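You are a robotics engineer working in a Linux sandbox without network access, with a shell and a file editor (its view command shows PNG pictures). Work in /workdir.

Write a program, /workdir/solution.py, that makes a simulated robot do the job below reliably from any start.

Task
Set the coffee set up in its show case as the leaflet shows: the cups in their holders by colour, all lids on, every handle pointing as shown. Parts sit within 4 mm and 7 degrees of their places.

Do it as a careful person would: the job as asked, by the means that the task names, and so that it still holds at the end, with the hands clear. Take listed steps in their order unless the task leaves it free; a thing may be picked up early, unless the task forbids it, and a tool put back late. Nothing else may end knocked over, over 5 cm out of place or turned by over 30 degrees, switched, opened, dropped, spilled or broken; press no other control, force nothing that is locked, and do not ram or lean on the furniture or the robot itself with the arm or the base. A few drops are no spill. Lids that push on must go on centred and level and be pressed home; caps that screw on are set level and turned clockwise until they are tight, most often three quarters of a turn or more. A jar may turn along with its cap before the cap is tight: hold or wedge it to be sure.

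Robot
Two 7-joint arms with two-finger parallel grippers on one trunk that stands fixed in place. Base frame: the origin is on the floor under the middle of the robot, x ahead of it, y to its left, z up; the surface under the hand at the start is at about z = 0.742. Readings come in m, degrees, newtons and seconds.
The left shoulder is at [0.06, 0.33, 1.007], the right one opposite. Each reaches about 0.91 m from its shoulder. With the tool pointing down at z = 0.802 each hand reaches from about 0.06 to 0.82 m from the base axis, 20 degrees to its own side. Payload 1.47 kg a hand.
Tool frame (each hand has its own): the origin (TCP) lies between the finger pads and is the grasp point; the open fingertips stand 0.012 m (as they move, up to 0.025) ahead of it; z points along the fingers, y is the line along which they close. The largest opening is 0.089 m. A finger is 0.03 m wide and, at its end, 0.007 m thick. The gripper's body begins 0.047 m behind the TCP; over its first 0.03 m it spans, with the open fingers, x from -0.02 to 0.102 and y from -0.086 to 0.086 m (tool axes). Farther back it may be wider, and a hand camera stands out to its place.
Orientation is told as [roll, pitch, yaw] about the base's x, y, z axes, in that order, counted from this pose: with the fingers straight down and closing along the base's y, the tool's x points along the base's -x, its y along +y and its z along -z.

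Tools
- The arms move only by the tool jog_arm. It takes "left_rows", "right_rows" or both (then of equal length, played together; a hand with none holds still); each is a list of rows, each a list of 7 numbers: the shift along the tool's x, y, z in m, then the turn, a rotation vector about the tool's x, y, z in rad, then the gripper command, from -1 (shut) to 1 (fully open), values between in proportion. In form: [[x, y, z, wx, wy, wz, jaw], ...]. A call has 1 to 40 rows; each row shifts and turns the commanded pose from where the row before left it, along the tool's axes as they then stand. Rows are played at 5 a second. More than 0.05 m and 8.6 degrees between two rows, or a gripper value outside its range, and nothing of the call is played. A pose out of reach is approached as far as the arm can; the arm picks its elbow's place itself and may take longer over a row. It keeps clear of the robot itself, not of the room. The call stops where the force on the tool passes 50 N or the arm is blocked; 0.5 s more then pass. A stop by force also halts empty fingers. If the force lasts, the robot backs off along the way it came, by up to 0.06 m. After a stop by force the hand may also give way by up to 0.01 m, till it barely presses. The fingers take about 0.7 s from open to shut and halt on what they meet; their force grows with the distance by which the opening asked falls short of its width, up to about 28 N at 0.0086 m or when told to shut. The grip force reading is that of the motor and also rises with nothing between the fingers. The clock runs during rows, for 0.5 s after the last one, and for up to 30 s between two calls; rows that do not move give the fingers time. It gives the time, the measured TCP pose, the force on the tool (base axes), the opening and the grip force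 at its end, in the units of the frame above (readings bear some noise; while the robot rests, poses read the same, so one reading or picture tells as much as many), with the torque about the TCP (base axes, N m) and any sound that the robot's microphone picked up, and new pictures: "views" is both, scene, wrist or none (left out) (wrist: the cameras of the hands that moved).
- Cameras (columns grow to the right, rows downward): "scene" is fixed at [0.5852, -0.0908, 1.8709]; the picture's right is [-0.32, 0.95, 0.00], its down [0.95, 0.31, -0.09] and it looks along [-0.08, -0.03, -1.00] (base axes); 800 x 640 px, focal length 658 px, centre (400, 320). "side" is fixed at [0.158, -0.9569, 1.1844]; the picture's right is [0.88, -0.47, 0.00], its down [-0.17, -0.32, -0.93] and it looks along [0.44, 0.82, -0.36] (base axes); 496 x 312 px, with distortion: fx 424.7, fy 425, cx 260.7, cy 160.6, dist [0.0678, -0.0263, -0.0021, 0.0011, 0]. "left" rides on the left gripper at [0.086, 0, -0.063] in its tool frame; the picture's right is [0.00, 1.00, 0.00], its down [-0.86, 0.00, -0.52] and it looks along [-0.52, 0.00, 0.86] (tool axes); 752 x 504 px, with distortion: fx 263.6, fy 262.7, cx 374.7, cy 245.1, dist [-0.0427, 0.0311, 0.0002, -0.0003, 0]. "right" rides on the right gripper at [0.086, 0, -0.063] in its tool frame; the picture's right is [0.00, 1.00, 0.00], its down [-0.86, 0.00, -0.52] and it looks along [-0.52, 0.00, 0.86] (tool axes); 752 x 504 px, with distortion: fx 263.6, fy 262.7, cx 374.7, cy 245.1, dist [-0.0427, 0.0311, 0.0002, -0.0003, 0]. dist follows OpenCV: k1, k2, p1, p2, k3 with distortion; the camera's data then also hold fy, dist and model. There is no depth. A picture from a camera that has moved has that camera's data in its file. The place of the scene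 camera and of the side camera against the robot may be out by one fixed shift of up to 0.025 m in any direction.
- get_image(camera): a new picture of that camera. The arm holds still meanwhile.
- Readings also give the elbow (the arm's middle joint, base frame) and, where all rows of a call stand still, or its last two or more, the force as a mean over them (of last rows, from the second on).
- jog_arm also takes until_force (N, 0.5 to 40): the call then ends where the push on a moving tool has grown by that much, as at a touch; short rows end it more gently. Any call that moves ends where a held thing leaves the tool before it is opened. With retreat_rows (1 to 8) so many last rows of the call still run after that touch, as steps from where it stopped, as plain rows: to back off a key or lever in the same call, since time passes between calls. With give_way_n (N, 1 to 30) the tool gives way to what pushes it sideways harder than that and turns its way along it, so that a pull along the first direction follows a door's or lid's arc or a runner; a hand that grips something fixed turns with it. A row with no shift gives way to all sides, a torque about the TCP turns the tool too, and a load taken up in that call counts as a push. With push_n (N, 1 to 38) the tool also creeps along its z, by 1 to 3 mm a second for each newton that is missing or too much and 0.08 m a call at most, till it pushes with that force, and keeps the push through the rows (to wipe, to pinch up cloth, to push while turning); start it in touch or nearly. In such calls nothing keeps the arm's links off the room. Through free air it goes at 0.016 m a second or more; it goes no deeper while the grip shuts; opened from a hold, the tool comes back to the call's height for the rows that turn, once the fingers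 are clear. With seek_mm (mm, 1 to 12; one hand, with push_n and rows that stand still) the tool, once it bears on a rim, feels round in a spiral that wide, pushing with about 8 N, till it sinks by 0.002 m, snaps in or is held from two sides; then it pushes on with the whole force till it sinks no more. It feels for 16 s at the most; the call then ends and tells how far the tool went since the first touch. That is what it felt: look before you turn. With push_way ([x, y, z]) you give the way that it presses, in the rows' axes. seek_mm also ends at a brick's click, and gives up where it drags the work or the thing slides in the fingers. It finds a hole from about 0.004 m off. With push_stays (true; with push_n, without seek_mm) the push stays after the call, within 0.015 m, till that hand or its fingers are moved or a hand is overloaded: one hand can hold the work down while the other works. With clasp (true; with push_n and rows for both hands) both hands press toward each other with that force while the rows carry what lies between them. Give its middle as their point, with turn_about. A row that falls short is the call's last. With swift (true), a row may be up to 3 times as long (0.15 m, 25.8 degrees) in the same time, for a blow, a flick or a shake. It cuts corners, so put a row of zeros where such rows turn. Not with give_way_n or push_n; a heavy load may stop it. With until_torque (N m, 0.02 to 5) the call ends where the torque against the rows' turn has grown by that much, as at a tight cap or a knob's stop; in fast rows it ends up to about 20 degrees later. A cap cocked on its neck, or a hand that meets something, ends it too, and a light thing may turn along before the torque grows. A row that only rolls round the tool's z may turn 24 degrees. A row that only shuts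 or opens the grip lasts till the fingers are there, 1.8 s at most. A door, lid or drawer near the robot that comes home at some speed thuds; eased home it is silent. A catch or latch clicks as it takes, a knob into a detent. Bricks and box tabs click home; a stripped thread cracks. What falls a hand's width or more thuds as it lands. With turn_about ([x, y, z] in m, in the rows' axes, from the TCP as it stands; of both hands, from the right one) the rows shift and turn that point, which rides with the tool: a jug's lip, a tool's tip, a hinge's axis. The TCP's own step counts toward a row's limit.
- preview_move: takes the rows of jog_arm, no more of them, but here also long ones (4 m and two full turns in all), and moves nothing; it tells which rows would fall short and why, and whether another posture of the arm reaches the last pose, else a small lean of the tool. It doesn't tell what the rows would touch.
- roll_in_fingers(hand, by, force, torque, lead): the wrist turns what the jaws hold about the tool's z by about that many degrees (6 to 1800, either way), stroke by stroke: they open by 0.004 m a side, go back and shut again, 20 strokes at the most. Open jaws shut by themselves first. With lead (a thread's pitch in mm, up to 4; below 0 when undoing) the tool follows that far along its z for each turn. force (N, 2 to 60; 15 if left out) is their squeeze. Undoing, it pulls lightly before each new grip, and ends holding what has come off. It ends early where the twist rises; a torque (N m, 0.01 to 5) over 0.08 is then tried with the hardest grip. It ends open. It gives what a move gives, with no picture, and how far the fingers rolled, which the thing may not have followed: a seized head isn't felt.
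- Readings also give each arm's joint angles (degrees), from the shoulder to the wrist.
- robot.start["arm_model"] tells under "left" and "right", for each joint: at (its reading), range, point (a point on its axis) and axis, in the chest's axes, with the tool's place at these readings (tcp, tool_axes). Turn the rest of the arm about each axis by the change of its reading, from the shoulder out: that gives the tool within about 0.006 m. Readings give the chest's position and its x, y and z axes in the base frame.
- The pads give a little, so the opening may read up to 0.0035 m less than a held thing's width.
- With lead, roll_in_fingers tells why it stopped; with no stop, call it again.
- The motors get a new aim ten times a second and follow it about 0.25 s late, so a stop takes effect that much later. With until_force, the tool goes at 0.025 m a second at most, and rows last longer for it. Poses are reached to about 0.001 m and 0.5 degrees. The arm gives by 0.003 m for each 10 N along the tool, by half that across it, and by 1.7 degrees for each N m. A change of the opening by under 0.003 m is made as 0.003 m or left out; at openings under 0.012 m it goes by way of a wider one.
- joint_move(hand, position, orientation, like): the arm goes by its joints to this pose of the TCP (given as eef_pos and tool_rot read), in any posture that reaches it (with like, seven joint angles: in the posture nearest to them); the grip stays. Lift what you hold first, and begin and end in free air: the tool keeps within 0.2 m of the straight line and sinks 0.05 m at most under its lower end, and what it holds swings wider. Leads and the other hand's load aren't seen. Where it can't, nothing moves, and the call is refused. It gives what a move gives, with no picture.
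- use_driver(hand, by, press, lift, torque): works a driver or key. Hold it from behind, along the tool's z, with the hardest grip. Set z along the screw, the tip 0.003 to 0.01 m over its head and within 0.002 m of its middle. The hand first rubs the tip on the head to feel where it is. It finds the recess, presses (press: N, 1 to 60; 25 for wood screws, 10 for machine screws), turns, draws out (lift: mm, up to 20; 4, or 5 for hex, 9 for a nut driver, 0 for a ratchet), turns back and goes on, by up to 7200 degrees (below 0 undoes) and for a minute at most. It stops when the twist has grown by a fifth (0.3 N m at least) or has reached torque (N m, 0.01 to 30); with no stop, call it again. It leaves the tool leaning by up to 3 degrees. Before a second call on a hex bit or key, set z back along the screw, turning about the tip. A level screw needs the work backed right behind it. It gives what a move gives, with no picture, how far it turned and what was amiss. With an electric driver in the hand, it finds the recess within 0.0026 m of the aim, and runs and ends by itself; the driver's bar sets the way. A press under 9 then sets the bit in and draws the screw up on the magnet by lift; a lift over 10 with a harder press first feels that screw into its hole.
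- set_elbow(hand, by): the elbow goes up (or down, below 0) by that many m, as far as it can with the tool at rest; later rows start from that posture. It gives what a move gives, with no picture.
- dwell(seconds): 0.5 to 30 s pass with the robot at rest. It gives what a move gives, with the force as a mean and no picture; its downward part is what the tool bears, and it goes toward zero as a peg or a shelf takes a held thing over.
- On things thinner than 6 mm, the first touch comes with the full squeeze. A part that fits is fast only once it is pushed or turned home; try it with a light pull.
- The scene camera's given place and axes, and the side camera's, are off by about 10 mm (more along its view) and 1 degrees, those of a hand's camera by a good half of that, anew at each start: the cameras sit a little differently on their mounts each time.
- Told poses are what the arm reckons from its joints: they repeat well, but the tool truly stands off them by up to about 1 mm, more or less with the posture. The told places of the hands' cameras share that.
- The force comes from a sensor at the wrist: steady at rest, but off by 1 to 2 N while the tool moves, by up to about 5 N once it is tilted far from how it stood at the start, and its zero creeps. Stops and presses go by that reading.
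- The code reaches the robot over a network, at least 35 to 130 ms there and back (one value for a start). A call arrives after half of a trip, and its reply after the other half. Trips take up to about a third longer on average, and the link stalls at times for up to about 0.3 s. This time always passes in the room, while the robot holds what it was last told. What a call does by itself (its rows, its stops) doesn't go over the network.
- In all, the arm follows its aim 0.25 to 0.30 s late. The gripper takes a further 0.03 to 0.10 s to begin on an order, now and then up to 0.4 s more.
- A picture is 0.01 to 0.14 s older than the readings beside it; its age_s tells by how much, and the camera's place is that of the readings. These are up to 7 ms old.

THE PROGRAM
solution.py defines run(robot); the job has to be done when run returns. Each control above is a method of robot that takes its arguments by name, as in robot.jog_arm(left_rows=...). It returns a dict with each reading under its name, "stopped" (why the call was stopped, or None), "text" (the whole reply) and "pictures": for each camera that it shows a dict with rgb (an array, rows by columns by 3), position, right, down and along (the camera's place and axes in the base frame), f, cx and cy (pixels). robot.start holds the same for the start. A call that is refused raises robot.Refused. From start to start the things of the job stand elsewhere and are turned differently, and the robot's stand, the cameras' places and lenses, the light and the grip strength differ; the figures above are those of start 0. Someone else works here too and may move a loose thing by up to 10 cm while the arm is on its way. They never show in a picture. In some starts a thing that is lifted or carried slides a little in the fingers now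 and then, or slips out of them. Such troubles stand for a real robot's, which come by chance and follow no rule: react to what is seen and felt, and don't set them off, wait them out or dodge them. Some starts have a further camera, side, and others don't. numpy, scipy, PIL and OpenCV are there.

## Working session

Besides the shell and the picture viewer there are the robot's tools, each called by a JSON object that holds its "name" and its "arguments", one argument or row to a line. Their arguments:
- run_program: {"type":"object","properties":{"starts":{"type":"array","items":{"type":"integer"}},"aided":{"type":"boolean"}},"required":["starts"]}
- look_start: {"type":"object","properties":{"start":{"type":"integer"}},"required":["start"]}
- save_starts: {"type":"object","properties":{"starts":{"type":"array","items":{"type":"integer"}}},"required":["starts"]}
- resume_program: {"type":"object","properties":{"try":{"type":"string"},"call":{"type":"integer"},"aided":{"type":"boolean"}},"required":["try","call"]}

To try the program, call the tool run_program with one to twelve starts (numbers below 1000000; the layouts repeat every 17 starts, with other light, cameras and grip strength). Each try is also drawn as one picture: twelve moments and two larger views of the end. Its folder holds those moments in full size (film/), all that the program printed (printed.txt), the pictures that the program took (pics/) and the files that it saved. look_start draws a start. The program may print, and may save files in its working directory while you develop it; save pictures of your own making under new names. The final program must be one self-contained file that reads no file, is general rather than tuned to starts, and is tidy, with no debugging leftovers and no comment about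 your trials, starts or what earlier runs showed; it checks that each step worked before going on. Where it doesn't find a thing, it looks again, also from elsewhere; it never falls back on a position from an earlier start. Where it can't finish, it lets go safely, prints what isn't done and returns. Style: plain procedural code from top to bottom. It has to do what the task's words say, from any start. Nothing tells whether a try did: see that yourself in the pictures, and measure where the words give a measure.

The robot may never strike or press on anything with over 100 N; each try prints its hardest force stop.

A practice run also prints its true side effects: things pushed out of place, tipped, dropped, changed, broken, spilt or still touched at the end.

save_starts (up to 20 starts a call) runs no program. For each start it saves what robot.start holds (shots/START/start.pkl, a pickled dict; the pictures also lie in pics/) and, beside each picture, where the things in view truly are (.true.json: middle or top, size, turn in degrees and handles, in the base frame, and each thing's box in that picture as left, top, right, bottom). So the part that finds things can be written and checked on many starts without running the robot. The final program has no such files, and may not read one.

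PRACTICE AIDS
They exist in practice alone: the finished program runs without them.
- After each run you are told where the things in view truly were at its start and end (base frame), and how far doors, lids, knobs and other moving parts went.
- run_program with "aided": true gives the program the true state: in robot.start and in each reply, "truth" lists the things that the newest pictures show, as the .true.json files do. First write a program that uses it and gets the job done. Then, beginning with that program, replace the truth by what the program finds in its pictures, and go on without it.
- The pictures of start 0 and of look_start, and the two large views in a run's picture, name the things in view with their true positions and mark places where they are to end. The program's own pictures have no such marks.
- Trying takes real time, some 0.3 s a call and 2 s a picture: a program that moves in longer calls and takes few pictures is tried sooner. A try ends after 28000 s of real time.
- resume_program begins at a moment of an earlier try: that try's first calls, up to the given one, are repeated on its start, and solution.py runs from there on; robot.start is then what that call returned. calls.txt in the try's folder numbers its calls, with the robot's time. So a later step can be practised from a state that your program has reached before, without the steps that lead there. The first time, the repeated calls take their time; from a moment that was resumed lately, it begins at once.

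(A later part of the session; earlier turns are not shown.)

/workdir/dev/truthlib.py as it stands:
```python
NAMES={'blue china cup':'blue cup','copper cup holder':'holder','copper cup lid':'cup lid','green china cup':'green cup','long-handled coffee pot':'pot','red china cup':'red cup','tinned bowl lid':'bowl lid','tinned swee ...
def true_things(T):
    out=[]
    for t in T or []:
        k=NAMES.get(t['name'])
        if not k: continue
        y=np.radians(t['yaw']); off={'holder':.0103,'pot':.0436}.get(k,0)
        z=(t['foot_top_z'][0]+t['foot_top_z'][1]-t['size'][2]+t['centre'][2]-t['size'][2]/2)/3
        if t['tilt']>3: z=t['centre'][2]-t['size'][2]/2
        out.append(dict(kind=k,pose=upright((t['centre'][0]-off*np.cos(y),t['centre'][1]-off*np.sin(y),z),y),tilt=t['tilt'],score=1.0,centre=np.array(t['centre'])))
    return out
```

```bash
cd /workdir && cat build.sh && wc -l src/*.py && cat src/a_model.py src/b_hand.py
```

```text
#!/bin/bash
cd /workdir; cat src/[a-y]_*.py > solution.py
if [ "$1" != final ]; then echo >> solution.py; cat dev/truthlib.py dev/hooks.py $2 >> solution.py; fi
python3 -c "import solution" && wc -l solution.py
  230 src/a_model.py
   62 src/b_hand.py
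  312 src/c_vision.py
  308 src/d_plan.py
  177 src/e_robot.py
  180 src/f_find.py
  226 src/g_job.py
 1495 total
"""Sets the coffee set up in its show case, in the order of the leaflet.

The empty case serves to calibrate the cameras. Parts are found by matching their outlines and
colours, first in the scene camera, then from close by with a hand camera. Each part is looked at
before it is taken, while it is held and after it is set down. Poses are 4 x 4 matrices; a part's
own frame has its origin under its foot, z along its axis and x toward its handle.
"""
import cv2
import numpy as np
from scipy.ndimage import map_coordinates
from scipy.optimize import least_squares, linear_sum_assignment
from scipy.spatial.transform import Rotation

MM = 0.001
UP = np.array([0.0, 0.0, 1.0])
HANDS = ("right", "left")

# ---------------------------------------------------------------- the set (sizes in mm)
# profile: (radius, height) from the middle of the foot to the middle of the top; lines: the corners
# that show as an edge even from the front; top: the colour from that corner of the profile on;
# grip: the height and width at which the part is held, and how far the fingertips reach past there;
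# girths: the heights and widths at which it is held when it has fallen over; flats: the headings at
# which the pads lie flat on it.
CUP = dict(profile=[(0, 0), (15, 0), (20, 7), (21.3, 13), (22.4, 39.5), (20.5, 39.5), (20, 38.3), (0, 38.3)],
           lines=(4, 6), top=(6, "grey"), grip=(37, 44.5, 6.5), girths=[(26, 44)])
KNOB = [(3, 22), (3, 23.5), (5.8, 24.6), (6, 32.6), (0.6, 40), (0, 40)]
PARTS = {
    "pot": dict(profile=[(0, 0), (27, 0), (28, 3), (28.3, 12), (27.3, 22), (23.4, 37), (19.8, 50), (20.3, 57.3),
                         (24.7, 66), (0, 66)],
                lines=(8,), colour="copper", top=(8, "copper"), grip=(65, 51.5, 23), girths=[(16, 56.5)],
                handle=[(22.8, 50.5), (116, 88.6)], wire=2.2),
    "bowl": dict(profile=[(0, 0), (20, 0), (21.5, 2), (21.5, 12), (27.5, 15), (28.2, 18), (28.4, 45), (0, 45)],
                 lines=(6,), colour="grey", top=(6, "grey"), grip=(44, 58, 19), girths=[(31, 58), (7, 43)]),
    "bowl lid": dict(profile=[(0, 0), (23, 0), (25, 2), (25, 5.9), (29.5, 6), (29.6, 7.2), (27.2, 8.3), (24.9, 13.2),
                              (20, 17.8)] + KNOB,
                     lines=(5, 6, 8), colour="grey", top=(9, "brass"), grip=(30, 12.3, 6.5), girths=[(7, 59), (29, 12.3)]),
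    "holder": dict(profile=[(0, 0), (17, 0), (18.5, 2), (18.5, 12), (25.4, 15.6), (25.8, 18), (25.9, 40.7), (0, 40.7)],
                   lines=(6,), colour="copper", top=(6, "copper"), grip=(40, 53, 17), girths=[(29, 53), (6, 37)],
                   handle=[(27, 22.7), (36, 21.6), (42.4, 26), (45.5, 33), (42.6, 39.5), (37, 41), (27, 36.8)],
                   wire=1.8, flats=range(15, 360, 30)),
    "blue cup": dict(CUP, colour="blue"),
    "red cup": dict(CUP, colour="red"),
    "green cup": dict(CUP, colour="green"),
    "cup lid": dict(profile=[(0, 0), (16.5, 0), (18.3, 2), (18.3, 5.4), (24, 5.5), (24, 7), (22.2, 8), (20.2, 13),
                             (16.8, 17.3)] + KNOB,
                    lines=(8,), colour="copper", top=(9, "brass"), grip=(30, 12.3, 6.5), girths=[(7, 48), (29, 12.3)]),
}

# The case's frame lies on the table under its middle, x the way that all handles are to point.
CASE_HALF = np.array([150, 88]) * MM
VELVET_SIZE = np.array([282, 158]) * MM
CASE_TOP, VELVET, WELL_FLOOR = 25 * MM, 23 * MM, 13 * MM
WELLS = np.array([(15, 40, 29.8), (-85, 40, 22.8), (-100, -42, 19.8), (-10, -42, 19.8), (80, -42, 19.8)]) * MM
LEAFLET = np.array([420, 150, 265]) * MM  # its width, how far it leans back, its height

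# The leaflet's steps: the part, its well, the height of its foot, the step whose part carries it.
STEPS = [("pot", 0, 12, None), ("bowl", 1, 12, None), ("bowl lid", 1, 52, 1),
         ("holder", 2, 12, None), ("holder", 3, 12, None), ("holder", 4, 12, None),
         ("blue cup", 2, 26, 3), ("red cup", 3, 26, 4), ("green cup", 4, 26, 5),
         ("cup lid", 2, 60, 6), ("cup lid", 3, 60, 7), ("cup lid", 4, 60, 8)]


# ---------------------------------------------------------------- geometry
def norm(v):
    return np.linalg.norm(v, axis=-1)


def unit(v):
    return v / (norm(v)[..., None] + 1e-12)


def dot(a, b):
    return (a * b).sum(-1)


def frame(position=(0, 0, 0), turn=(0, 0, 0)):
    pose = np.eye(4)
    pose[:3, :3] = Rotation.from_rotvec(turn).as_matrix()
    pose[:3, 3] = position
    return pose


def upright(position, yaw=0.0):
    return frame(position, (0, 0, yaw))


def nudged(pose, shift, turn=(0, 0, 0)):
    """The pose shifted, and turned about its own origin, both in base axes."""
    new = frame(pose[:3, 3] + shift, turn)
    new[:3, :3] = new[:3, :3] @ pose[:3, :3]
    return new


def to_base(pose, points):
    return points @ pose[:3, :3].T + pose[:3, 3]


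def to_local(pose, points):
    return (points - pose[:3, 3]) @ pose[:3, :3]


def turn_between(start, end):
    return Rotation.from_matrix(start[:3, :3].T @ end[:3, :3]).as_rotvec()


def yaw_of(pose):
    return np.arctan2(pose[1, 0], pose[0, 0])


def tilt_of(pose):
    return np.degrees(np.arccos(np.clip(pose[2, 2], -1, 1)))


def wrap(angle):
    return (angle + np.pi) % (2 * np.pi) - np.pi


def grid(*axes):
    return np.stack(np.meshgrid(*axes, indexing="ij"), -1).reshape(-1, len(axes)).astype(float)


def polar(radius, angle, height):
    return np.stack(np.broadcast_arrays(radius * np.cos(angle), radius * np.sin(angle), height), -1)


def ring_angles(radius, spacing):
    count = max(3, int(2 * np.pi * radius / spacing))
    return np.arange(count) * 2 * np.pi / count


def along(line, spacing):
    """Even samples of a polyline: their places, directions and segment numbers."""
    counts = np.ceil(norm(np.diff(line, axis=0)) / spacing).astype(int)
    segment = np.repeat(np.arange(len(counts)), counts)
    share = np.concatenate([(np.arange(n) + 0.5) / n for n in counts])
    step = line[segment + 1] - line[segment]
    return line[segment] + share[:, None] * step, unit(step), segment


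def build_shape(part):
    """Samples a part's corners, flanks, skin and handle, in m."""
    profile = np.array(part["profile"]) * MM
    normal = unit(np.diff(profile, axis=0))[:, ::-1] * (1, -1)
    corners = []
    for i in range(1, len(profile) - 1):
        a = ring_angles(profile[i, 0], 3 * MM)
        corners.append((polar(profile[i, 0], a, profile[i, 1]), polar(1, a + np.pi / 2, 0),
                        polar(normal[i - 1, 0], a, normal[i - 1, 1]), polar(normal[i, 0], a, normal[i, 1]),
                        np.full(len(a), np.linalg.det(normal[i - 1:i + 1]) > 0), np.full(len(a), i in part["lines"])))
    skin = []
    for (radius, height), _, i in zip(*along(profile, 5 * MM)):
        a = ring_angles(radius, 6 * MM)
        colour = part["top"][1] if i >= part["top"][0] else part["colour"]
        skin.append((polar(radius, a, height), polar(normal[i, 0], a, normal[i, 1]), np.full(len(a), colour)))
    shape = dict(profile=profile, radius=profile[:, 0].max(), height=profile[:, 1].max(),
                 grip=np.array(part["grip"]) * MM, girths=np.array(part["girths"]) * MM,
                 flanks=along(profile, 3 * MM)[:2], wire=part.get("wire", 0) * MM,
                 corners=[np.concatenate(c) for c in zip(*corners)], skin=[np.concatenate(c) for c in zip(*skin)],
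                 handle=(np.zeros((0, 3)), np.zeros((0, 3))))
    if shape["wire"]:
        shape["handle"] = along(np.array([(r, 0, z) for r, z in part["handle"]]) * MM, 4 * MM)[:2]
    shape["cloud"] = np.vstack([shape["corners"][0], shape["skin"][0], shape["handle"][0]])
    return shape


SHAPES = {kind: build_shape(part) for kind, part in PARTS.items()}


def cloud_of(thing):
    return to_base(thing["pose"], SHAPES[thing["kind"]]["cloud"])


def middle_of(thing):
    return to_base(thing["pose"], UP * SHAPES[thing["kind"]]["height"] / 2)


def levelled(thing):
    """The part's pose set upright about where it is gripped."""
    height = SHAPES[thing["kind"]]["grip"][0] * UP
    return upright(to_base(thing["pose"], height) - height, yaw_of(thing["pose"]))


def inside(shape, points, depth):
    """Which points, in the part's frame, lie that deep within its body."""
    radius, height = shape["profile"][1:].T
    limit = np.interp(points[..., 2], np.maximum.accumulate(height), radius, left=0) * (points[..., 2] < height[-1])
    return norm(points[..., :2]) < limit - depth


def in_sight(shape, points, eye):
    """Which points the part's body doesn't hide from the eye, all in its frame."""
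    way = unit(eye - points)
    steps = dot(shape["height"] / 2 * UP - points, way)[:, None] + np.linspace(-40 * MM, 40 * MM, 28)
    return ~inside(shape, points[:, None] + way[:, None] * np.maximum(steps, 2 * MM)[..., None], 0.3 * MM).any(1)


def part_outline(shape, eye):
    """The edges that a part shows to an eye, as points and directions in the part's frame."""
    points, ways, below, above, convex, line = shape["corners"]
    below, above = dot(eye - points, below) > 0, dot(eye - points, above) > 0
    edge = (convex & (below != above)) | (line & below & above)
    points, ways = [points[edge]], [ways[edge]]
    (radius, height), (outward, upward) = (a.T for a in shape["flanks"])
    cosine = (radius + outward / (upward + 1e-9) * (eye[2] - height)) / (norm(eye[:2]) + 1e-9)
    grazed = abs(cosine) < 1
    wire, wire_way = shape["handle"]
    for side in (-1, 1):
        a = np.arctan2(eye[1], eye[0]) + side * np.arccos(cosine[grazed])
        points += [polar(radius[grazed], a, height[grazed]),
                   wire + side * shape["wire"] * unit(np.cross(wire_way, eye - wire))]
        ways += [polar(outward[grazed], a, upward[grazed]), wire_way]
    points, ways = np.vstack(points), np.vstack(ways)
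    seen = in_sight(shape, points, eye)
    return points[seen], ways[seen]


def case_outline(eye):
    """The edges of what an eye sees of the wells' pale floors, in the case's frame."""
    points, ways = [], []
    for x, y, radius in WELLS:
        a = ring_angles(radius, 4 * MM)
        for height, other in ((VELVET, WELL_FLOOR), (WELL_FLOOR, VELVET)):
            ring = polar(radius, a, height) + (x, y, 0)
            through = ring + (eye - ring) * (other - height) / (eye[2] - height)
            seen = norm(through[:, :2] - (x, y)) < radius
            points.append(ring[seen])
            ways.append(polar(1, a + np.pi / 2, 0)[seen])
    return np.vstack(points), np.vstack(ways)


# ---------------------------------------------------------------- the hand and the arm
FULL_OPENING = 88.7 * MM
TOOL_DOWN = np.diag([-1.0, 1.0, -1.0, 1.0])
HAND_CAMERA = np.array([0.086, 0, -0.063])
SHOULDERS = {"left": np.array([0.06, 0.33, 1.007]), "right": np.array([0.06, -0.33, 1.007])}
UPPER_ARM, FOREARM, WRIST_SIDE, WRIST_BACK = 0.2977, 0.3512, 0.076, 0.247
UPPER_ARM_KINK, FOREARM_KINK = np.radians([10.16, 12.75])


def fingertip(opening):
    """How far the fingertips stand ahead of the TCP; the fingers swing on 55 mm links."""
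    return np.sqrt(0.055 ** 2 - (opening / 2 - 0.0089) ** 2) - 0.030


def hand_boxes(opening):
    """Low and high corners of the hand's +y half: pad, finger, knuckle, body, camera, wrist."""
    y, tip = opening / 2, fingertip(opening)
    return np.array([[(-0.015, y, tip - 0.055), (0.015, y + 0.007, tip)],
                     [(-0.009, y, tip - 0.055), (0.009, y + 0.014, tip - 0.008)],
                     [(-0.018, y * 0.6, tip - 0.075), (0.018, y + 0.028, tip - 0.048)],
                     [(-0.025, 0, -0.150), (0.025, 0.086, -0.047)],
                     [(0, 0, -0.090), (0.105, 0.025, -0.047)],
                     [(-0.050, 0, -0.300), (0.050, 0.055, -0.077)]])


def box_corners(boxes):
    half = np.array([grid(*box.T) for box in boxes])
    return np.concatenate([half, half * (1, -1, 1)])


def reach_to(hand, places):
    return norm((places - SHOULDERS[hand])[..., :2])


def heading_to(hand, place):
    return np.arctan2(place[1] - SHOULDERS[hand][1], place[0] - SHOULDERS[hand][0])


def posture(hand, tools):
    """For tool poses: the elbow-up joint angles, the stretch left to the arm and the wrist's place."""
    x, z = tools[..., :3, 0], tools[..., :3, 2]
    heel = tools[..., :3, 3] - WRIST_BACK * z - SHOULDERS[hand]
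    forearm = unit(heel * (1, 1, 0))
    for _ in range(8):
        wrist = heel - WRIST_SIDE * unit(forearm - dot(forearm, z)[..., None] * z)
        span = np.clip(norm(wrist), 0.1, UPPER_ARM + FOREARM - 1e-6)
        heading, rise = np.arctan2(wrist[..., 1], wrist[..., 0]), np.arcsin(unit(wrist)[..., 2])
        at_shoulder = np.arccos((UPPER_ARM ** 2 + span ** 2 - FOREARM ** 2) / (2 * UPPER_ARM * span))
        at_wrist = np.arccos((FOREARM ** 2 + span ** 2 - UPPER_ARM ** 2) / (2 * FOREARM * span))
        slope = rise - at_wrist - FOREARM_KINK
        forearm = polar(np.cos(slope), heading, np.sin(slope))
    side = unit(forearm - dot(forearm, z)[..., None] * z)
    elbow_axis, wrist_axis = polar(1, heading + np.pi / 2, 0), np.cross(side, z)
    mirror = 1 if hand == "right" else -1
    angles = [mirror * heading, np.pi / 2 - rise - at_shoulder - UPPER_ARM_KINK, 0 * heading,
              at_shoulder + at_wrist + UPPER_ARM_KINK + FOREARM_KINK,
              mirror * np.arctan2(dot(np.cross(elbow_axis, wrist_axis), forearm), dot(elbow_axis, wrist_axis)),
              np.arccos(np.clip(dot(forearm, z), -1, 1)),
              mirror * np.arctan2(dot(np.cross(side, x), z), dot(side, x))]
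    return np.degrees(np.stack(angles, -1)), UPPER_ARM + FOREARM - norm(wrist), wrist + SHOULDERS[hand]
```

```bash
cd /workdir && cat src/c_vision.py
```

```text
# ---------------------------------------------------------------- pictures
# Hue and its spread in degrees, and the least saturation, with the table taken as neutral.
HUES = {"copper": (31, 18, 0.13), "brass": (68, 20, 0.24), "red": (4, 15, 0.22), "green": (142, 35, 0.15),
        "blue": (-116, 30, 0.18), "velvet": (-5, 20, 0.45)}
SURE, CLEAR = 0.35, 0.55  # the likeness from which a part counts as seen, and as seen beyond doubt
FALLEN, FAINT = 0.48, 0.3  # the same for a fallen part, and for a fallen cup lid, which is as dark as the velvet
BETTER = 0.1  # the gain in likeness that makes an unexpected pose credible


def project(view, points):
    local = to_local(view["pose"], points)
    x, y = (np.clip(local[..., i] / np.maximum(local[..., 2], 1e-3), -2, 2) for i in (0, 1))
    k1, k2, p1, p2, k3 = view["dist"]
    r2 = x * x + y * y
    radial = 1 + r2 * (k1 + r2 * (k2 + r2 * k3))
    bent = (x * radial + 2 * p1 * x * y + p2 * (r2 + 2 * x * x), y * radial + 2 * p2 * x * y + p1 * (r2 + 2 * y * y))
    return np.stack(bent, -1) * view["focal"] + view["centre"]


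def on_level(view, pixels, height):
    """Where the rays through these pixels meet a level plane."""
    flat = (np.reshape(pixels, (-1, 1, 2)) - view["centre"]) / view["focal"]
    flat = cv2.undistortPoints(flat, np.eye(3), view["dist"])[:, 0]
    rays, eye = np.c_[flat, np.ones(len(flat))] @ view["pose"][:3, :3].T, view["pose"][:3, 3]
    return eye + rays * (height - eye[2]) / np.minimum(rays[:, 2:], -1e-3)


def lookup(image, pixels):
    column = np.clip(np.rint(pixels[..., 0]).astype(int), 0, image.shape[1] - 1)
    row = np.clip(np.rint(pixels[..., 1]).astype(int), 0, image.shape[0] - 1)
    return image[row, column]


def blur(image, sigma):
    return cv2.GaussianBlur(image, (0, 0), sigma)


def make_view(picture, correction, table):
    """A picture with its corrected camera, its edges, its colours and the pixels that can be trusted."""
    axes = np.array([picture[key] for key in ("right", "down", "along")]).T
    told = frame(picture["position"], Rotation.from_matrix(axes).as_rotvec())
    view = dict(others=[], told=told, pose=told @ correction, focal=np.array([picture["f"], picture.get("fy", picture["f"])]),
                centre=np.array([picture["cx"], picture["cy"]]), dist=np.array(picture.get("dist", np.zeros(5)), float))
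    rgb = np.asarray(picture["rgb"], np.float32)
    red, green, blue = np.log(blur(rgb, 0.7) + 10).transpose(2, 0, 1)
    chroma = np.dstack([red - green, green - blue])
    view["free"] = np.pad(np.ones(np.subtract(rgb.shape[:2], 6), np.uint8), 3)

    view["tone"] = tone = np.dstack([(red + green + blue) / 3, 2 * blur(chroma, 0.6)])
    dx, dy = cv2.Scharr(tone, -1, 1, 0) / 32, cv2.Scharr(tone, -1, 0, 1) / 32
    energy = dot(dx, dx) + dot(dy, dy)
    view["grain"] = np.dstack([dot(dx, dx) - dot(dy, dy), 2 * dot(dx, dy)])
    noise = max(6 * np.median(energy), 0.03 ** 2)
    view["edges"] = view["grain"] / (energy + noise)[..., None]

    pixels = project(view, grid(np.arange(0.3, 0.9, 0.01), np.arange(-0.7, 0.35, 0.01), [table]))
    pixels = pixels[lookup(view["free"], pixels) > 0]
    samples = lookup(chroma, pixels) if len(pixels) > 50 else chroma[::8, ::8].reshape(-1, 2)
    pale = samples[norm(samples) <= max(0.35, np.percentile(norm(samples), 10))]
    chroma = chroma - np.median(pale, 0)
    hue, saturation = np.arctan2(chroma[..., 1], chroma[..., 0]), norm(chroma)
    view["colours"] = {name: np.clip(2 * (1.3 - abs(wrap(hue - np.radians(middle))) / np.radians(spread)), 0, 1)
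                       * np.clip(2 * saturation / least - 1, 0, 1) for name, (middle, spread, least) in HUES.items()}
    view["colours"]["grey"] = np.clip((0.36 - saturation) / 0.12, 0, 1)
    return view


def without(view, clouds):
    """The view with the pixels that these bodies cover taken out."""
    free = view["free"].copy()
    for cloud in clouds:
        cloud = cloud[to_local(view["pose"], cloud)[:, 2] > 0.02]
        if len(cloud):
            hull = cv2.convexHull(np.rint(project(view, cloud)).astype(np.int32))
            cv2.fillConvexPoly(free, hull, 0)
            cv2.polylines(free, [hull], True, 0, 3)
    return dict(view, free=free)


def unhidden(view, points):
    """Which points lie behind none of the other parts that the view knows of."""
    seen, eye = np.ones(len(points), bool), view["pose"][:3, 3]
    for thing in view["others"]:
        if (norm(np.cross(unit(points - eye), middle_of(thing) - eye)) < 0.045).any():
            seen &= in_sight(SHAPES[thing["kind"]], to_local(thing["pose"], points), to_local(thing["pose"], eye))
    return seen


def outline(view, kind, pose):
    """The edges of a part, or of the case's wells: places, pixels and unit normals in the picture."""
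    eye = to_local(pose, view["pose"][:3, 3])
    points, ways = case_outline(eye) if kind == "case" else part_outline(SHAPES[kind], eye)
    points, ways = to_base(pose, points), ways @ pose[:3, :3].T
    seen = unhidden(view, points)
    points, ways, pixels = points[seen], ways[seen], project(view, points[seen])
    return points, pixels, unit(project(view, points + 1e-4 * ways) - pixels)[:, ::-1] * (1, -1)


def unexplained(view):
    """The view with the edges of the parts that it knows of taken out."""
    free = view["free"].copy()
    for thing in view["others"]:
        for pixel in outline(view, thing["kind"], thing["pose"])[1]:
            cv2.circle(free, np.rint(pixel).astype(int).tolist(), 2, 0, -1)
    return dict(view, free=free)


def doubled(normals):
    return np.stack([normals[:, 0] ** 2 - normals[:, 1] ** 2, 2 * normals[:, 0] * normals[:, 1]], -1)


def match_edges(view, kind, pose, reach):
    """Pairs outline points with the picture's edges up to reach pixels away: places, edge pixels, normals, weights."""
    points, pixels, normals = outline(view, kind, pose)
    steps = np.arange(-reach - 0.5, reach + 0.6, 0.5)
    line = pixels[:, None] + steps[:, None] * normals[:, None]
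    a, b = (map_coordinates(view["grain"][..., i], [line[..., 1], line[..., 0]], order=1) for i in (0, 1))
    turned = doubled(normals)
    strength = np.sqrt(np.maximum(a * turned[:, :1] + b * turned[:, 1:], 0))
    left, here, right = strength[:, :-2], strength[:, 1:-1], strength[:, 2:]
    merit = (here >= left) * (here > right) * here / (here + 0.15) * np.exp(-(steps[1:-1] / reach) ** 2)
    best = (np.arange(len(points)), merit.argmax(1))
    left, here, right = left[best], here[best], right[best]
    offset = steps[best[1] + 1] + 0.25 * np.clip((right - left) / (abs(2 * here - left - right) + 1e-6), -1, 1)
    found = pixels + offset[:, None] * normals
    weight = (merit[best] > 0) * here ** 2 / (here ** 2 + 0.06 ** 2) * lookup(view["free"], pixels)
    return points, found, normals, weight * lookup(view["free"], found)


def fit(views, kind, pose, freedom, reaches=(4, 3, 2, 2), axes=np.eye(3)):
    """Moves a pose onto the pictures' edges; freedom is how unsure it is, in mm and degrees along the axes."""
    scale = np.r_[np.array(freedom[:3]) * MM, np.radians(freedom[3:])]
    pivot = UP * (0 if kind == "case" else SHAPES[kind]["grip"][0])
    moved = np.zeros(6)
    for reach in reaches:
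        terms = []
        for view in views:
            points, found, normals, weight = match_edges(view, kind, pose, reach)
            pixels, arms = project(view, points), points - to_base(pose, pivot)
            motions = [*axes[:, None]] + [np.cross(axis, arms) for axis in axes]
            slopes = np.stack([dot(project(view, points + 1e-4 * m) - pixels, normals) for m in motions], 1)
            terms.append((slopes * scale / 1e-4, dot(found - pixels, normals), weight))
        slopes, gaps, weight = (np.concatenate(term) for term in zip(*terms))
        step = np.zeros(6)
        for width in (reach, reach / 2, reach / 3, reach / 3):
            trust = weight / (1 + ((gaps - slopes @ step) / width) ** 2)
            step = np.linalg.solve(slopes.T * trust @ slopes + np.eye(6), slopes.T @ (trust * gaps) - moved)
        moved += step
        pose = nudged(pose @ frame(pivot), *(step * scale).reshape(2, 3) @ axes) @ frame(-pivot)
    return pose


def likeness(view, kind, pose, shifts=np.zeros((1, 3))):
    """From 0 to 1, how well the picture shows this part at the pose, for each of the shifts."""
    def mean(image, points, least, weigh=lambda values: values):
        pixels = project(view, points + shifts[:, None])
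        free = lookup(view["free"], pixels)
        return (weigh(lookup(image, pixels)) * free).sum(1) / np.maximum(free.sum(1), least * len(points) + 1e-9)

    points, _, normals = outline(view, kind, pose)
    score = np.maximum(mean(view["edges"], points, 0.5, lambda values: dot(values, doubled(normals))), 0)
    skin, facing, colours = SHAPES[kind]["skin"]
    front = dot(unit(to_local(pose, view["pose"][:3, 3]) - skin), facing) > 0.3
    front &= unhidden(view, to_base(pose, skin))
    for colour in set(colours[front]):
        patch = skin[front & (colours == colour)]
        share = mean(view["colours"][colour], to_base(pose, patch[::1 + len(patch) // 30]), 0.3)
        least = 0.05 if colour == PARTS[kind]["colour"] else 0.4
        score = score * np.clip(least + share / 0.7, 0, 1)
    return score


def turn_to_handle(views, kind, pose, doubt):
    """The pose turned about its axis to where the pictures show the thin brass handle, likely within doubt degrees."""
    wire = SHAPES[kind]["handle"][0]
    angles = np.radians(np.arange(-180, 180))
    points = polar(wire[:, 0], angles[:, None], wire[:, 2])
    score = 0
    for view in views:
        pixels = project(view, to_base(pose, points))
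        seen = in_sight(SHAPES[kind], points.reshape(-1, 3), to_local(pose, view["pose"][:3, 3]))
        seen &= unhidden(view, to_base(pose, points.reshape(-1, 3)))
        seen = seen.reshape(len(angles), -1) * lookup(view["free"], pixels)
        brass = lookup(view["colours"]["brass"], pixels)
        thin = brass - (np.roll(brass, 12, 0) + np.roll(brass, -12, 0)) / 2
        score = score + (thin * seen).sum(1) / np.maximum(seen.sum(1), len(wire) / 2)
    score = sum(np.roll(score, k) * (3 - abs(k)) for k in range(-2, 3)) / 9 - (np.degrees(angles) / doubt) ** 2 / 40
    return pose @ upright((0, 0, 0), angles[score.argmax()])


def find_case(view, table):
    """The empty case's pose from its five wells in the red velvet, or None."""
    velvet = (view["colours"]["velvet"] > 0.5).astype(np.uint8)
    spots = []
    contours, family = cv2.findContours(velvet, cv2.RETR_CCOMP, cv2.CHAIN_APPROX_NONE)
    for contour, links in zip(contours, family[0] if contours else []):
        if links[3] >= 0 and len(contour) > 30:
            middle, radius = cv2.minEnclosingCircle(on_level(view, contour, table + VELVET)[:, :2].astype(np.float32))
            if 0.012 < radius < 0.04:
                spots.append(middle)
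    spots = np.array(spots).reshape(-1, 2) @ (1, 1j)
    wells = WELLS[:, :2] @ (1, 1j)
    best, least = None, 0.045
    for i, j, a, b in grid(range(len(spots)), range(len(spots)), range(5), range(5)).astype(int):
        if i != j and a < b:
            turn = np.exp(1j * np.angle((spots[j] - spots[i]) / (wells[b] - wells[a])))
            origin = (spots[i] + spots[j] - turn * (wells[a] + wells[b])) / 2
            misfit = np.minimum(abs((origin + turn * wells)[:, None] - spots).min(1), 0.025).sum()
            if misfit < least:
                best, least = upright((origin.real, origin.imag, table), np.angle(turn)), misfit
    return best


def follow_case(view, case):
    """The case's pose from the outline of its velvet, turned about as it was; as it was if that isn't seen whole."""
    velvet = cv2.morphologyEx((view["colours"]["velvet"] > 0.5).astype(np.uint8), cv2.MORPH_OPEN, np.ones((5, 5)))
    for contour in cv2.findContours(velvet, cv2.RETR_EXTERNAL, cv2.CHAIN_APPROX_SIMPLE)[0]:
        middle, size, angle = cv2.minAreaRect(on_level(view, contour, case[2, 3] + VELVET)[:, :2].astype(np.float32))
        if abs(np.sort(size)[::-1] - VELVET_SIZE).max() < 0.008 and norm(middle - case[:2, 3]) < 0.2:
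            turn = wrap(2 * (np.radians(angle + 90 * (size[0] < size[1])) - yaw_of(case))) / 2
            return upright((*middle, case[2, 3]), yaw_of(case) + turn)
    return case


def find_leaflet(view, case):
    """The leaflet's pose (x along its foot, y the way it leans) from its bright face beside the case, or None."""
    around = to_base(case, polar(np.arange(0.22, 0.3, 0.01)[:, None], ring_angles(0.25, 0.01), 0))
    light = view["tone"][..., 0]
    bright = light > np.percentile(lookup(light, project(view, around)), (55, 93)).mean()
    bright = cv2.morphologyEx(bright.astype(np.uint8), cv2.MORPH_CLOSE, np.ones((5, 5)))
    bright = cv2.morphologyEx(bright, cv2.MORPH_OPEN, np.ones((9, 9)))
    for contour in cv2.findContours(bright, cv2.RETR_EXTERNAL, cv2.CHAIN_APPROX_SIMPLE)[0]:
        corners = on_level(view, cv2.approxPolyDP(cv2.convexHull(contour), 12, True), case[2, 3])
        for a, b in zip(corners, np.roll(corners, 1, 0)):
            away = (a + b) / 2 - case[:3, 3]
            way = (b - a) * np.sign(np.cross(b - a, away)[2])
            if abs(norm(way) - LEAFLET[0]) < 0.04 and norm(away) < 0.3 and abs(unit(way) @ unit(away)) < 0.7:
                return upright((a + b) / 2, np.arctan2(way[1], way[0]))
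    return None


def over_case(case, points):
    return (abs(to_local(case, points)[..., :2]) < CASE_HALF).all(-1)


def overlap(one, other):
    room = 0.7 * (SHAPES[one["kind"]]["radius"] + SHAPES[other["kind"]]["radius"])
    return norm((middle_of(one) - middle_of(other))[:2]) < room


def score_of(thing):
    return thing["score"]


def strongest(things, least):
    kept = []
    for thing in sorted(things, key=score_of, reverse=True):
        if thing["score"] > least and not any(overlap(thing, other) for other in kept):
            kept.append(thing)
    return kept


def softened(view, place):
    """The view with its edges spread by about a millimetre at that place."""
    sigma = MM * view["focal"][0] / norm(view["pose"][:3, 3] - place)
    return dict(view, edges=blur(view["edges"], max(1, sigma)))


def likeliest(views, kind, pose, shifts=np.zeros((1, 3))):
    """The part at the one of the shifts where the pictures show it best."""
    scores = np.mean([likeness(view, kind, pose, shifts) for view in views], 0)
    return dict(kind=kind, pose=nudged(pose, shifts[scores.argmax()]), score=scores.max())


def settle(views, thing, freedom, axes=np.eye(3)):
    """The part fitted from its rough pose, with its handle found; the last freedom is the handle's."""
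    kind = thing["kind"]
    pose = fit(views, kind, thing["pose"], (*freedom[:5], 0), axes=axes)
    if SHAPES[kind]["wire"] and freedom[5]:
        pose = fit(views, kind, turn_to_handle(views, kind, pose, freedom[5]), np.minimum(freedom, 2), (2, 2), axes)
    return likeliest(views, kind, pose)


def best_match(views, kind, poses, shifts, freedom, axes=np.eye(3)):
    """Tries each pose at each shift, fits the likeliest few and gives the best."""
    soft = [softened(view, poses[0][:3, 3]) for view in views]
    rough = sorted((likeliest(soft, kind, pose, shifts) for pose in poses), key=score_of, reverse=True)
    return max((settle(views, thing, freedom, axes) for thing in rough[:max(3, len(poses) // 3)]), key=score_of)


def detect(view, case, cells):
    """All that may be a part standing upright in these 3 cm cells of the table."""
    cells = cells[~over_case(case, cells)]
    shifts = grid(*[np.arange(-15, 15, 3) * MM] * 2, [0])
    pixels = project(view, cells[:, None] + 2 * shifts + 0.03 * UP)
    busy = (lookup(norm(view["edges"]) > 0.5, pixels) * lookup(view["free"], pixels)).mean(1) > 0.04
    soft = dict(view, edges=blur(view["edges"], 1.0))
    found = []
    for kind, part in PARTS.items():
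        likely = busy & (lookup(view["colours"][part["colour"]], pixels).mean(1) > 0.03)
        rough = [likeliest([soft], kind, upright(cell), shifts) for cell in cells[likely]]
        found += [settle([view], thing, (5, 5, 0, 0, 0, 1000)) for thing in strongest(rough, 0.1)[:10]]
    return [thing for thing in found if thing["score"] > SURE]


def share_out(candidates, kinds):
    """Picks a candidate for each of these parts, no two at one spot, so that together they fit best."""
    spots = strongest(candidates, SURE)
    choice = [[max((thing for thing in candidates if thing["kind"] == kind and overlap(thing, spot)),
                   key=score_of, default=dict(score=0)) for spot in spots] for kind in kinds]
    scores = np.reshape([list(map(score_of, row)) for row in choice], (len(kinds), len(spots)))
    return strongest([choice[i][j] for i, j in zip(*linear_sum_assignment(-scores ** 2))], SURE)
```

```bash
cd /workdir && cat src/d_plan.py
```

```text
# ---------------------------------------------------------------- planning
LEANS = np.array([-28, -18, -12, -6, 0, 6, 12, 18, 24, 30, 36, 42, 48, 54, 60, 68])  # degrees; above 0 the camera rises
HEADINGS = np.arange(0, 360, 15)
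CELL, MAP_CORNER, MAP_CELLS = 2 * MM, np.array([-0.1, -1.1]), (700, 1000)
MARGINS = (2, 4, 8, 14)  # mm of room beside the hand, from what it must have to what it likes
PENALTIES = (np.inf, 2.5, 1.0, 0.3)
SPREAD = 13 * MM  # how much wider than the part the fingers are as they come and go
CARRY_GAP = 25 * MM  # how high a part is carried over what lies under it
LEAN_COSTS = (LEANS / 24) ** 2 + abs(LEANS) / 40


def hand_cloud(opening):
    """Points all over the hand, in the tool's frame."""
    clouds = []
    for (low, high), spacing in zip(hand_boxes(opening), np.array([4, 5, 8, 10, 7, 14]) * MM):
        points = grid(*[np.linspace(a, b, int((b - a) / spacing) + 2) for a, b in zip(low, high)])
        clouds.append(points[((points == low) | (points == high)).any(1)])
    return np.vstack(clouds + [cloud * (1, -1, 1) for cloud in clouds])


def pinch(point, heading, lean, width, depth, aside):
    """The tool pose that has a point between its pads, that deep behind their tips and aside from their middle."""
    pad = np.array([-aside, 0, fingertip(width) - depth])
    return upright(point, heading) @ frame(turn=(0, np.radians(lean), 0)) @ TOOL_DOWN @ frame(-pad)


def fouls(shape, grasps, width):
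    """Which tool poses, in the part's frame, run into its body or come near its handle."""
    def strikes(points, opening, room):
        local = (points - grasps[..., None, :3, 3]) @ grasps[..., :3, :3]
        local[..., 1] = abs(local[..., 1])
        return np.any([((local > low - room) & (local < high + room)).all(-1).any(-1)
                       for low, high in hand_boxes(opening)], 0)

    return (strikes(shape["corners"][0], width, -1.5 * MM) | strikes(shape["handle"][0], width, 4.5 * MM)
            | strikes(shape["handle"][0], width + SPREAD, 4.5 * MM))


def build_grasps(shape, flats):
    """The tool's poses in a standing part's frame, by lean and heading, and their costs."""
    height, width, depth = shape["grip"]
    corner = 8 * MM if depth < 10 * MM else 0  # a leaning hand takes a shallow grip with its pads' lower corners
    grasps = np.array([[pinch(height * UP, heading, lean, width, depth * (1 - abs(lean) / 260),
                              corner * np.clip(lean / 28, -1, 1)) for heading in np.radians(HEADINGS)] for lean in LEANS])
    return grasps, np.where(fouls(shape, grasps, width), np.inf, LEAN_COSTS[:, None] + 2 * ~np.isin(HEADINGS, flats))


GRASPS = {kind: build_grasps(SHAPES[kind], part.get("flats", HEADINGS)) for kind, part in PARTS.items()}


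def map_index(points):
    index = np.clip((points[..., :2] - MAP_CORNER) / CELL, 0, np.subtract(MAP_CELLS, 1)).astype(int)
    return index[..., 0], index[..., 1]


def widened(heights, margin):
    size = 2 * int(round(margin / CELL)) + 1
    return cv2.dilate(heights, cv2.getStructuringElement(cv2.MORPH_ELLIPSE, (size, size)))


def leaflet_cloud(world):
    if world["leaflet"] is None:
        return np.zeros((0, 3))
    return to_base(world["leaflet"], grid(np.linspace(-0.5, 0.5, 80), np.linspace(0, 1, 50))[:, [0, 1, 1]] * LEAFLET)


def all_things(world):
    return [*world["placed"].values(), *world["loose"]]


def stands_in(thing, base):
    """True for the base itself and for the parts that are stacked on it."""
    off = (thing["pose"] - base["pose"])[:3, 3]
    return norm(off[:2]) < 8 * MM and off[2] >= 0


def height_map(world, spared):
    """How high things reach over each cell of the table, but for one part and those that stand in it."""
    heights = np.full(MAP_CELLS, world["case"][2, 3], np.float32)
    clouds = [to_base(world["case"], grid(*[np.linspace(-half, half, 60) for half in CASE_HALF], [CASE_TOP])),
              leaflet_cloud(world)]
    for cloud in clouds + [cloud_of(thing) for thing in all_things(world) if not stands_in(thing, spared)]:
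        np.maximum.at(heights, map_index(cloud), cloud[:, 2])
    return cv2.morphologyEx(heights, cv2.MORPH_CLOSE, np.ones((5, 5)))


def strain(hand, tools):
    """How awkward these tool poses are for the arm; infinite where it can't take them."""
    angles, slack, _ = posture(hand, tools)
    twist, bend, roll = abs(angles[..., 4]), angles[..., 5], abs(angles[..., 6])
    able = (slack > 2 * MM) & (angles[..., 3] < 160) & (twist < 110) & (bend > 12) & (roll < 160)
    cost = np.maximum(0, 1 - slack / 0.015) + np.maximum(0, roll - 135) / 40 + twist / 90
    return np.where(able, cost + np.maximum(0, 25 - bend) / 25, np.inf)


def pose_costs(hand, tools, opening, limits):
    """The cost of coming straight down to each of these tool poses, given the height maps and the grips tried."""
    costs = np.maximum(strain(hand, tools), strain(hand, frame(0.09 * UP) @ tools))
    able = np.isfinite(costs)
    points = hand_cloud(opening) @ tools[able][:, :3, :3].transpose(0, 2, 1) + tools[able][:, None, :3, 3]
    under_wrist = polar(np.arange(0, 0.1, 0.015)[:, None], ring_angles(0.09, 0.02), -0.07).reshape(-1, 3)
    points = np.concatenate([points, posture(hand, tools[able])[2][:, None] + under_wrist], 1)
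    index = map_index(points)
    hits = [np.where((points[..., 2] < heights[index] + MM).any(1), penalty, 0)
            for heights, penalty in zip(limits["maps"], PENALTIES)]
    costs[able] += np.max(hits, 0)
    for tried in limits["tried"][hand]:
        alike = (tools * tried)[..., :3, :3].sum((-1, -2)) > 1 + 2 * np.cos(np.radians(50))
        costs += 1.5 * (alike & (norm((tools - tried)[..., :3, 3]) < 0.025))
    return costs


def free_spots(world, heights, radius, handle):
    """Spots on the open table before the robot, and the room round a part with this handle at each."""
    room = cv2.distanceTransform((heights < world["table"] + 5 * MM).astype(np.uint8), cv2.DIST_L2, 5) * CELL
    spots = grid(np.arange(0.36, 0.72, 0.01), world["case"][1, 3] + np.arange(-0.42, 0.42, 0.01), [world["table"]])
    room = np.minimum(room[map_index(spots)] - radius, room[map_index(spots[:, None] + handle)].min(1, initial=1) + 0.015)
    fit_for_use = (room > 0.03) & np.all([reach_to(hand, spots) > 0.36 for hand in HANDS], 0)
    return spots[fit_for_use], room[fit_for_use]


def stopovers(world, thing, heights):
    """Poses in easy reach of one hand, the other, or both, where a part can be set down to be taken anew."""
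    shape, poses = SHAPES[thing["kind"]], []
    for yaw in yaw_of(world["case"]) + np.radians(range(0, 360, 60) if shape["wire"] else [0]):
        spots, room = free_spots(world, heights, shape["radius"], to_base(upright((0, 0, 0), yaw), shape["handle"][0]))
        way = norm(spots - thing["pose"][:3, 3]) + norm(spots - world["case"][:3, 3]) - 6 * np.minimum(room, 0.06)
        right, left = (reach_to(hand, spots) < 0.67 for hand in HANDS)
        best = {np.where(handy, way, np.inf).argmin() for handy in (right, left, right & left) if handy.any()}
        poses += [upright(spots[i], yaw) for i in best]
    return poses


def cost_of(plan):
    return plan["cost"]


def plan_standing(world, thing, goal, limits, favoured):
    """The best way to take a standing part to its goal, or else to a stopover from where it can get there."""
    shape, (grasps, own) = SHAPES[thing["kind"]], GRASPS[thing["kind"]]
    width = shape["grip"][1]

    def options(pose):
        return {hand: (pose_costs(hand, pose @ grasps, width + SPREAD, limits), posture(hand, pose @ grasps)[0][..., 6])
                for hand in HANDS}

    def best_between(starts, ends, end):
        plans = []
        for hand in HANDS:
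            (first, first_roll), (last, last_roll) = starts[hand], ends[hand]
            costs = (own + first)[..., None] + last[:, None] + abs(first_roll[..., None] - last_roll[:, None]) / 400
            if shape["wire"]:
                costs = np.where(np.eye(len(HEADINGS)), costs, np.inf)
            i, j, k = np.unravel_index(costs.argmin(), costs.shape)
            plans.append(dict(cost=costs[i, j, k] - (hand == favoured), hand=hand, grasp=grasps[i, j], width=width,
                              goal=end @ upright((0, 0, 0), np.radians(HEADINGS[k] - HEADINGS[j])), final=end is goal))
        return min(plans, key=cost_of)

    here, there = options(thing["pose"]), options(goal)
    best = best_between(here, there, goal)
    for spot in stopovers(world, thing, limits["maps"][0]) if best["cost"] > 4 else []:
        midway = options(spot)
        plan = best_between(here, midway, spot)
        plan["cost"] += best_between(midway, there, goal)["cost"] + 3
        best = min(best, plan, key=cost_of)
    return best


def fallen_grasps(thing, limits):
    """The best way for each hand and lean to grip a fallen part across its axis, or from end to end."""
    shape, pose, plans = SHAPES[thing["kind"]], thing["pose"], []
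    turns = range(0, 360, 45 if abs(pose[2, 2]) > 0.99 else 180)
    ways = [(height, width, turn) for height, width in shape["girths"] for turn in turns]
    if abs(pose[2, 2]) < 0.2:
        ways += [(shape["height"] / 2, shape["height"], turn) for turn in (90, 270)]
    choices = grid(LEANS, (0, -15, 15), np.array([9, 3, -3]) * MM, np.array([0, -8, 8]) * MM)
    _, skews, depths, asides = choices.T
    drawbacks = abs(skews) / 3 + (9 * MM - depths) / (2 * MM) + abs(asides) / (20 * MM)
    for height, width, turn in ways:
        point, heading = to_base(pose, height * UP), np.arctan2(pose[1, 2], pose[0, 2])
        tools = np.array([pinch(point, heading + np.radians(turn + skew), lean, width, depth, aside)
                          for lean, skew, depth, aside in choices])
        grasps = np.linalg.inv(pose) @ tools
        for hand in HANDS:
            for row in np.split(np.arange(len(choices)), len(LEANS)):
                costs = drawbacks[row] + pose_costs(hand, tools[row], width + SPREAD, limits)
                costs += np.where(fouls(shape, grasps[row], width + 6 * MM), np.inf, 2 * (width != ways[0][1]))
                plans.append(dict(cost=costs.min(), hand=hand, grasp=grasps[row[costs.argmin()]], width=width))
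    return [plan for plan in plans if np.isfinite(plan["cost"])]


def top_grasps(thing, limits):
    """Ways to pluck a hemmed-in part by whatever of it stands highest, which may turn as the fingers shut."""
    cloud, plans = cloud_of(thing), []
    for depth, heading, lean in grid(np.array([24, 18, 12]) * MM, np.radians(HEADINGS), (0, 12)):
        axes, floor = upright((0, 0, 0), heading), cloud[:, 2].max() - depth
        top = to_local(axes, cloud[cloud[:, 2] > floor])
        middle, width = (top.min(0) + top.max(0)) / 2, np.ptp(top[:, 1])
        tool = pinch(to_base(axes, np.r_[middle[:2], floor]), heading, lean, min(width, FULL_OPENING), 0, 0)
        for hand in HANDS if width + SPREAD < FULL_OPENING else []:
            cost = 20 + (width / 10 - depth / 2) / MM + pose_costs(hand, tool[None], width + SPREAD, limits)[0]
            plans.append(dict(cost=cost, hand=hand, grasp=np.linalg.inv(thing["pose"]) @ tool, width=width, give=width))
    return sorted(plans, key=cost_of)[:10]


def landing_cost(hand, pose):
    """How poor a pose is to let go of a part in: one that will lie down again should point its top at the arm."""
    if tilt_of(pose) < 32:
        return tilt_of(pose) / 8
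    return 13 + tilt_of(pose) / 12 + 5 * np.cos(np.arctan2(pose[1, 2], pose[0, 2]) - heading_to(hand, pose[:3, 3]))


def plan_righting(world, thing, limits):
    """The best way to set a fallen part down on the open table as nearly upright as one grip allows."""
    shape, plans = SHAPES[thing["kind"]], [dict(cost=np.inf)]
    spots, room = free_spots(world, limits["maps"][0], shape["radius"], np.zeros((0, 3)))
    roomy = []
    for spot in spots[np.argsort(norm(spots - middle_of(thing)) - 6 * np.minimum(room, 0.1))]:
        if len(roomy) < 14 and all(norm(spot - other) > 0.07 for other in roomy):
            roomy.append(spot)
    ends = {hand: [] for hand in HANDS}
    for hand in HANDS if roomy else []:
        for lean, turn in grid(LEANS, (60, 160, 200, 300)):
            tools = np.array([pinch(spot + 0.02 * UP, heading_to(hand, spot) + np.radians(turn), lean, 0.05, 9 * MM, 0)
                              for spot in roomy])
            costs = pose_costs(hand, tools, FULL_OPENING, limits) + np.linspace(0, 3, len(roomy))
            costs += (lean / 48) ** 2 + ((reach_to(hand, tools[:, :3, 3]) - 0.52) / 0.1) ** 2
            if np.isfinite(costs.min()):
                ends[hand].append((costs.min(), tools[costs.argmin()]))
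    for plan in fallen_grasps(thing, limits) + top_grasps(thing, limits):
        fingers = box_corners(hand_boxes(plan["width"])).reshape(-1, 3)
        for cost, tool in ends[plan["hand"]]:
            goal = tool @ np.linalg.inv(plan["grasp"])
            foot, tips = to_base(goal, shape["cloud"])[:, 2].min(), to_base(tool, fingers)[:, 2].min()
            cost += plan["cost"] + landing_cost(plan["hand"], goal) + max(foot - tips, 0) / (5 * MM)
            goal[2, 3] += world["table"] - min(foot, tips)
            plans.append(dict(plan, cost=cost, final=False, goal=goal))
    return min(plans, key=cost_of)


def plan_move(world, thing, goal, favoured=None):
    """How to move a part next: the hand, the grasp, its width, the goal and if that is final; None if there is no way."""
    heights = height_map(world, thing)
    limits = dict(maps=[widened(heights, margin * MM) for margin in MARGINS], tried=world["tried"])
    plan = plan_standing(world, thing, goal, limits, favoured) if tilt_of(thing["pose"]) < 50 else dict(cost=np.inf)
    if not np.isfinite(plan["cost"]):
        plan = plan_righting(world, thing, limits)
    return plan if np.isfinite(plan["cost"]) else None


def within_reach(hand, tool):
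    """The tool pose, drawn toward the shoulder as far as the arm's length asks."""
    for _ in range(150):
        if posture(hand, tool)[1] > 2 * MM:
            break
        tool = nudged(tool, 3 * MM * unit((SHOULDERS[hand] - tool[:3, 3]) * (1, 1, 0)))
    return tool


def low_route(hand, start, end, rises):
    """The corner of a short two-legged route that keeps over the open table as far as it can."""
    corners = (start + end) / 2 + grid(*[np.linspace(-0.3, 0.3, 31)] * 2, [0])
    farthest = max(0.64, reach_to(hand, start), reach_to(hand, end))
    costs = 100.0 * (corners[:, 0] < 0.34)
    for point in (start, end):
        leg = point + np.linspace(0, 1, 60)[:, None, None] * (corners - point)
        span = reach_to(hand, leg)
        costs += norm((corners - point)[:, :2]) * (1 + rises[map_index(leg)] / 0.01
                                                   + 50 * ((span < 0.27) | (span > farthest + MM))).mean(0)
    return corners[costs.argmin()]


def carry_path(world, plan, thing, end):
    """Tool poses that take the held part low over what lies on its way, to above the tool pose end."""
    hand = plan["hand"]
    start, heights = world["aim"][hand], height_map(world, thing)
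    rises = widened(heights, SHAPES[thing["kind"]]["radius"] + 0.025) - world["table"]
    route = np.array([start[:3, 3], low_route(hand, start[:3, 3], end[:3, 3], rises), end[:3, 3]])
    route = (route - route[0]) * (1, 1, 0)
    lengths = np.r_[0, np.cumsum(norm(np.diff(route, axis=0)) + 1e-6)]

    # The hand spins the way round that keeps its last joint within its range.
    rolls = [posture(hand, pose)[0][[0, 6]] @ (1, -1) for pose in (start, end)]
    spin = np.radians(rolls[1] - rolls[0]) * (1 if hand == "right" else -1)
    spin += wrap(np.arctan2(end[1, 1], end[0, 1]) - np.arctan2(start[1, 1], start[0, 1]) - spin)
    rest = turn_between(nudged(start, 0, spin * UP), end)
    count = int(max(lengths[-1] / 0.02, np.degrees(abs(spin) + norm(rest)) / 7.5)) + 2
    path = [nudged(start, np.array([np.interp(share * lengths[-1], lengths, axis) for axis in route.T]), share * spin * UP)
            @ frame(turn=share * rest) for share in np.linspace(0, 1, count)]
    path = [within_reach(hand, pose) for pose in path]

    body = np.vstack([to_local(start, cloud_of(thing)), hand_cloud(plan["width"])])
    points = np.array([to_base(pose, body) for pose in path])
    lifts = (widened(heights, 0.012)[map_index(points)] - points[..., 2]).max(1) + CARRY_GAP
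    lifts = np.maximum(lifts, np.maximum(np.r_[lifts[1:], -1], np.r_[-1, lifts[:-1]]))
    return [within_reach(hand, nudged(pose, lift * UP)) for pose, lift in zip(path, lifts)]


def viewpoint(hand, target, roll, lean=0, lean_way=0, distance=0.24, slant=18):
    """A tool pose whose camera sees the target: rolled from camera-outward and leaning, in degrees."""
    outward = heading_to(hand, target)
    turn = frame(turn=polar(np.radians(lean), outward + np.radians(lean_way - 90), 0))
    tool = turn @ upright((0, 0, 0), outward + np.radians(180 + roll)) @ TOOL_DOWN
    sight = np.array([-np.sin(np.radians(slant)), 0, np.cos(np.radians(slant))])
    tool[:3, 3] = target - tool[:3, :3] @ (HAND_CAMERA + distance * sight)
    return within_reach(hand, tool)
```

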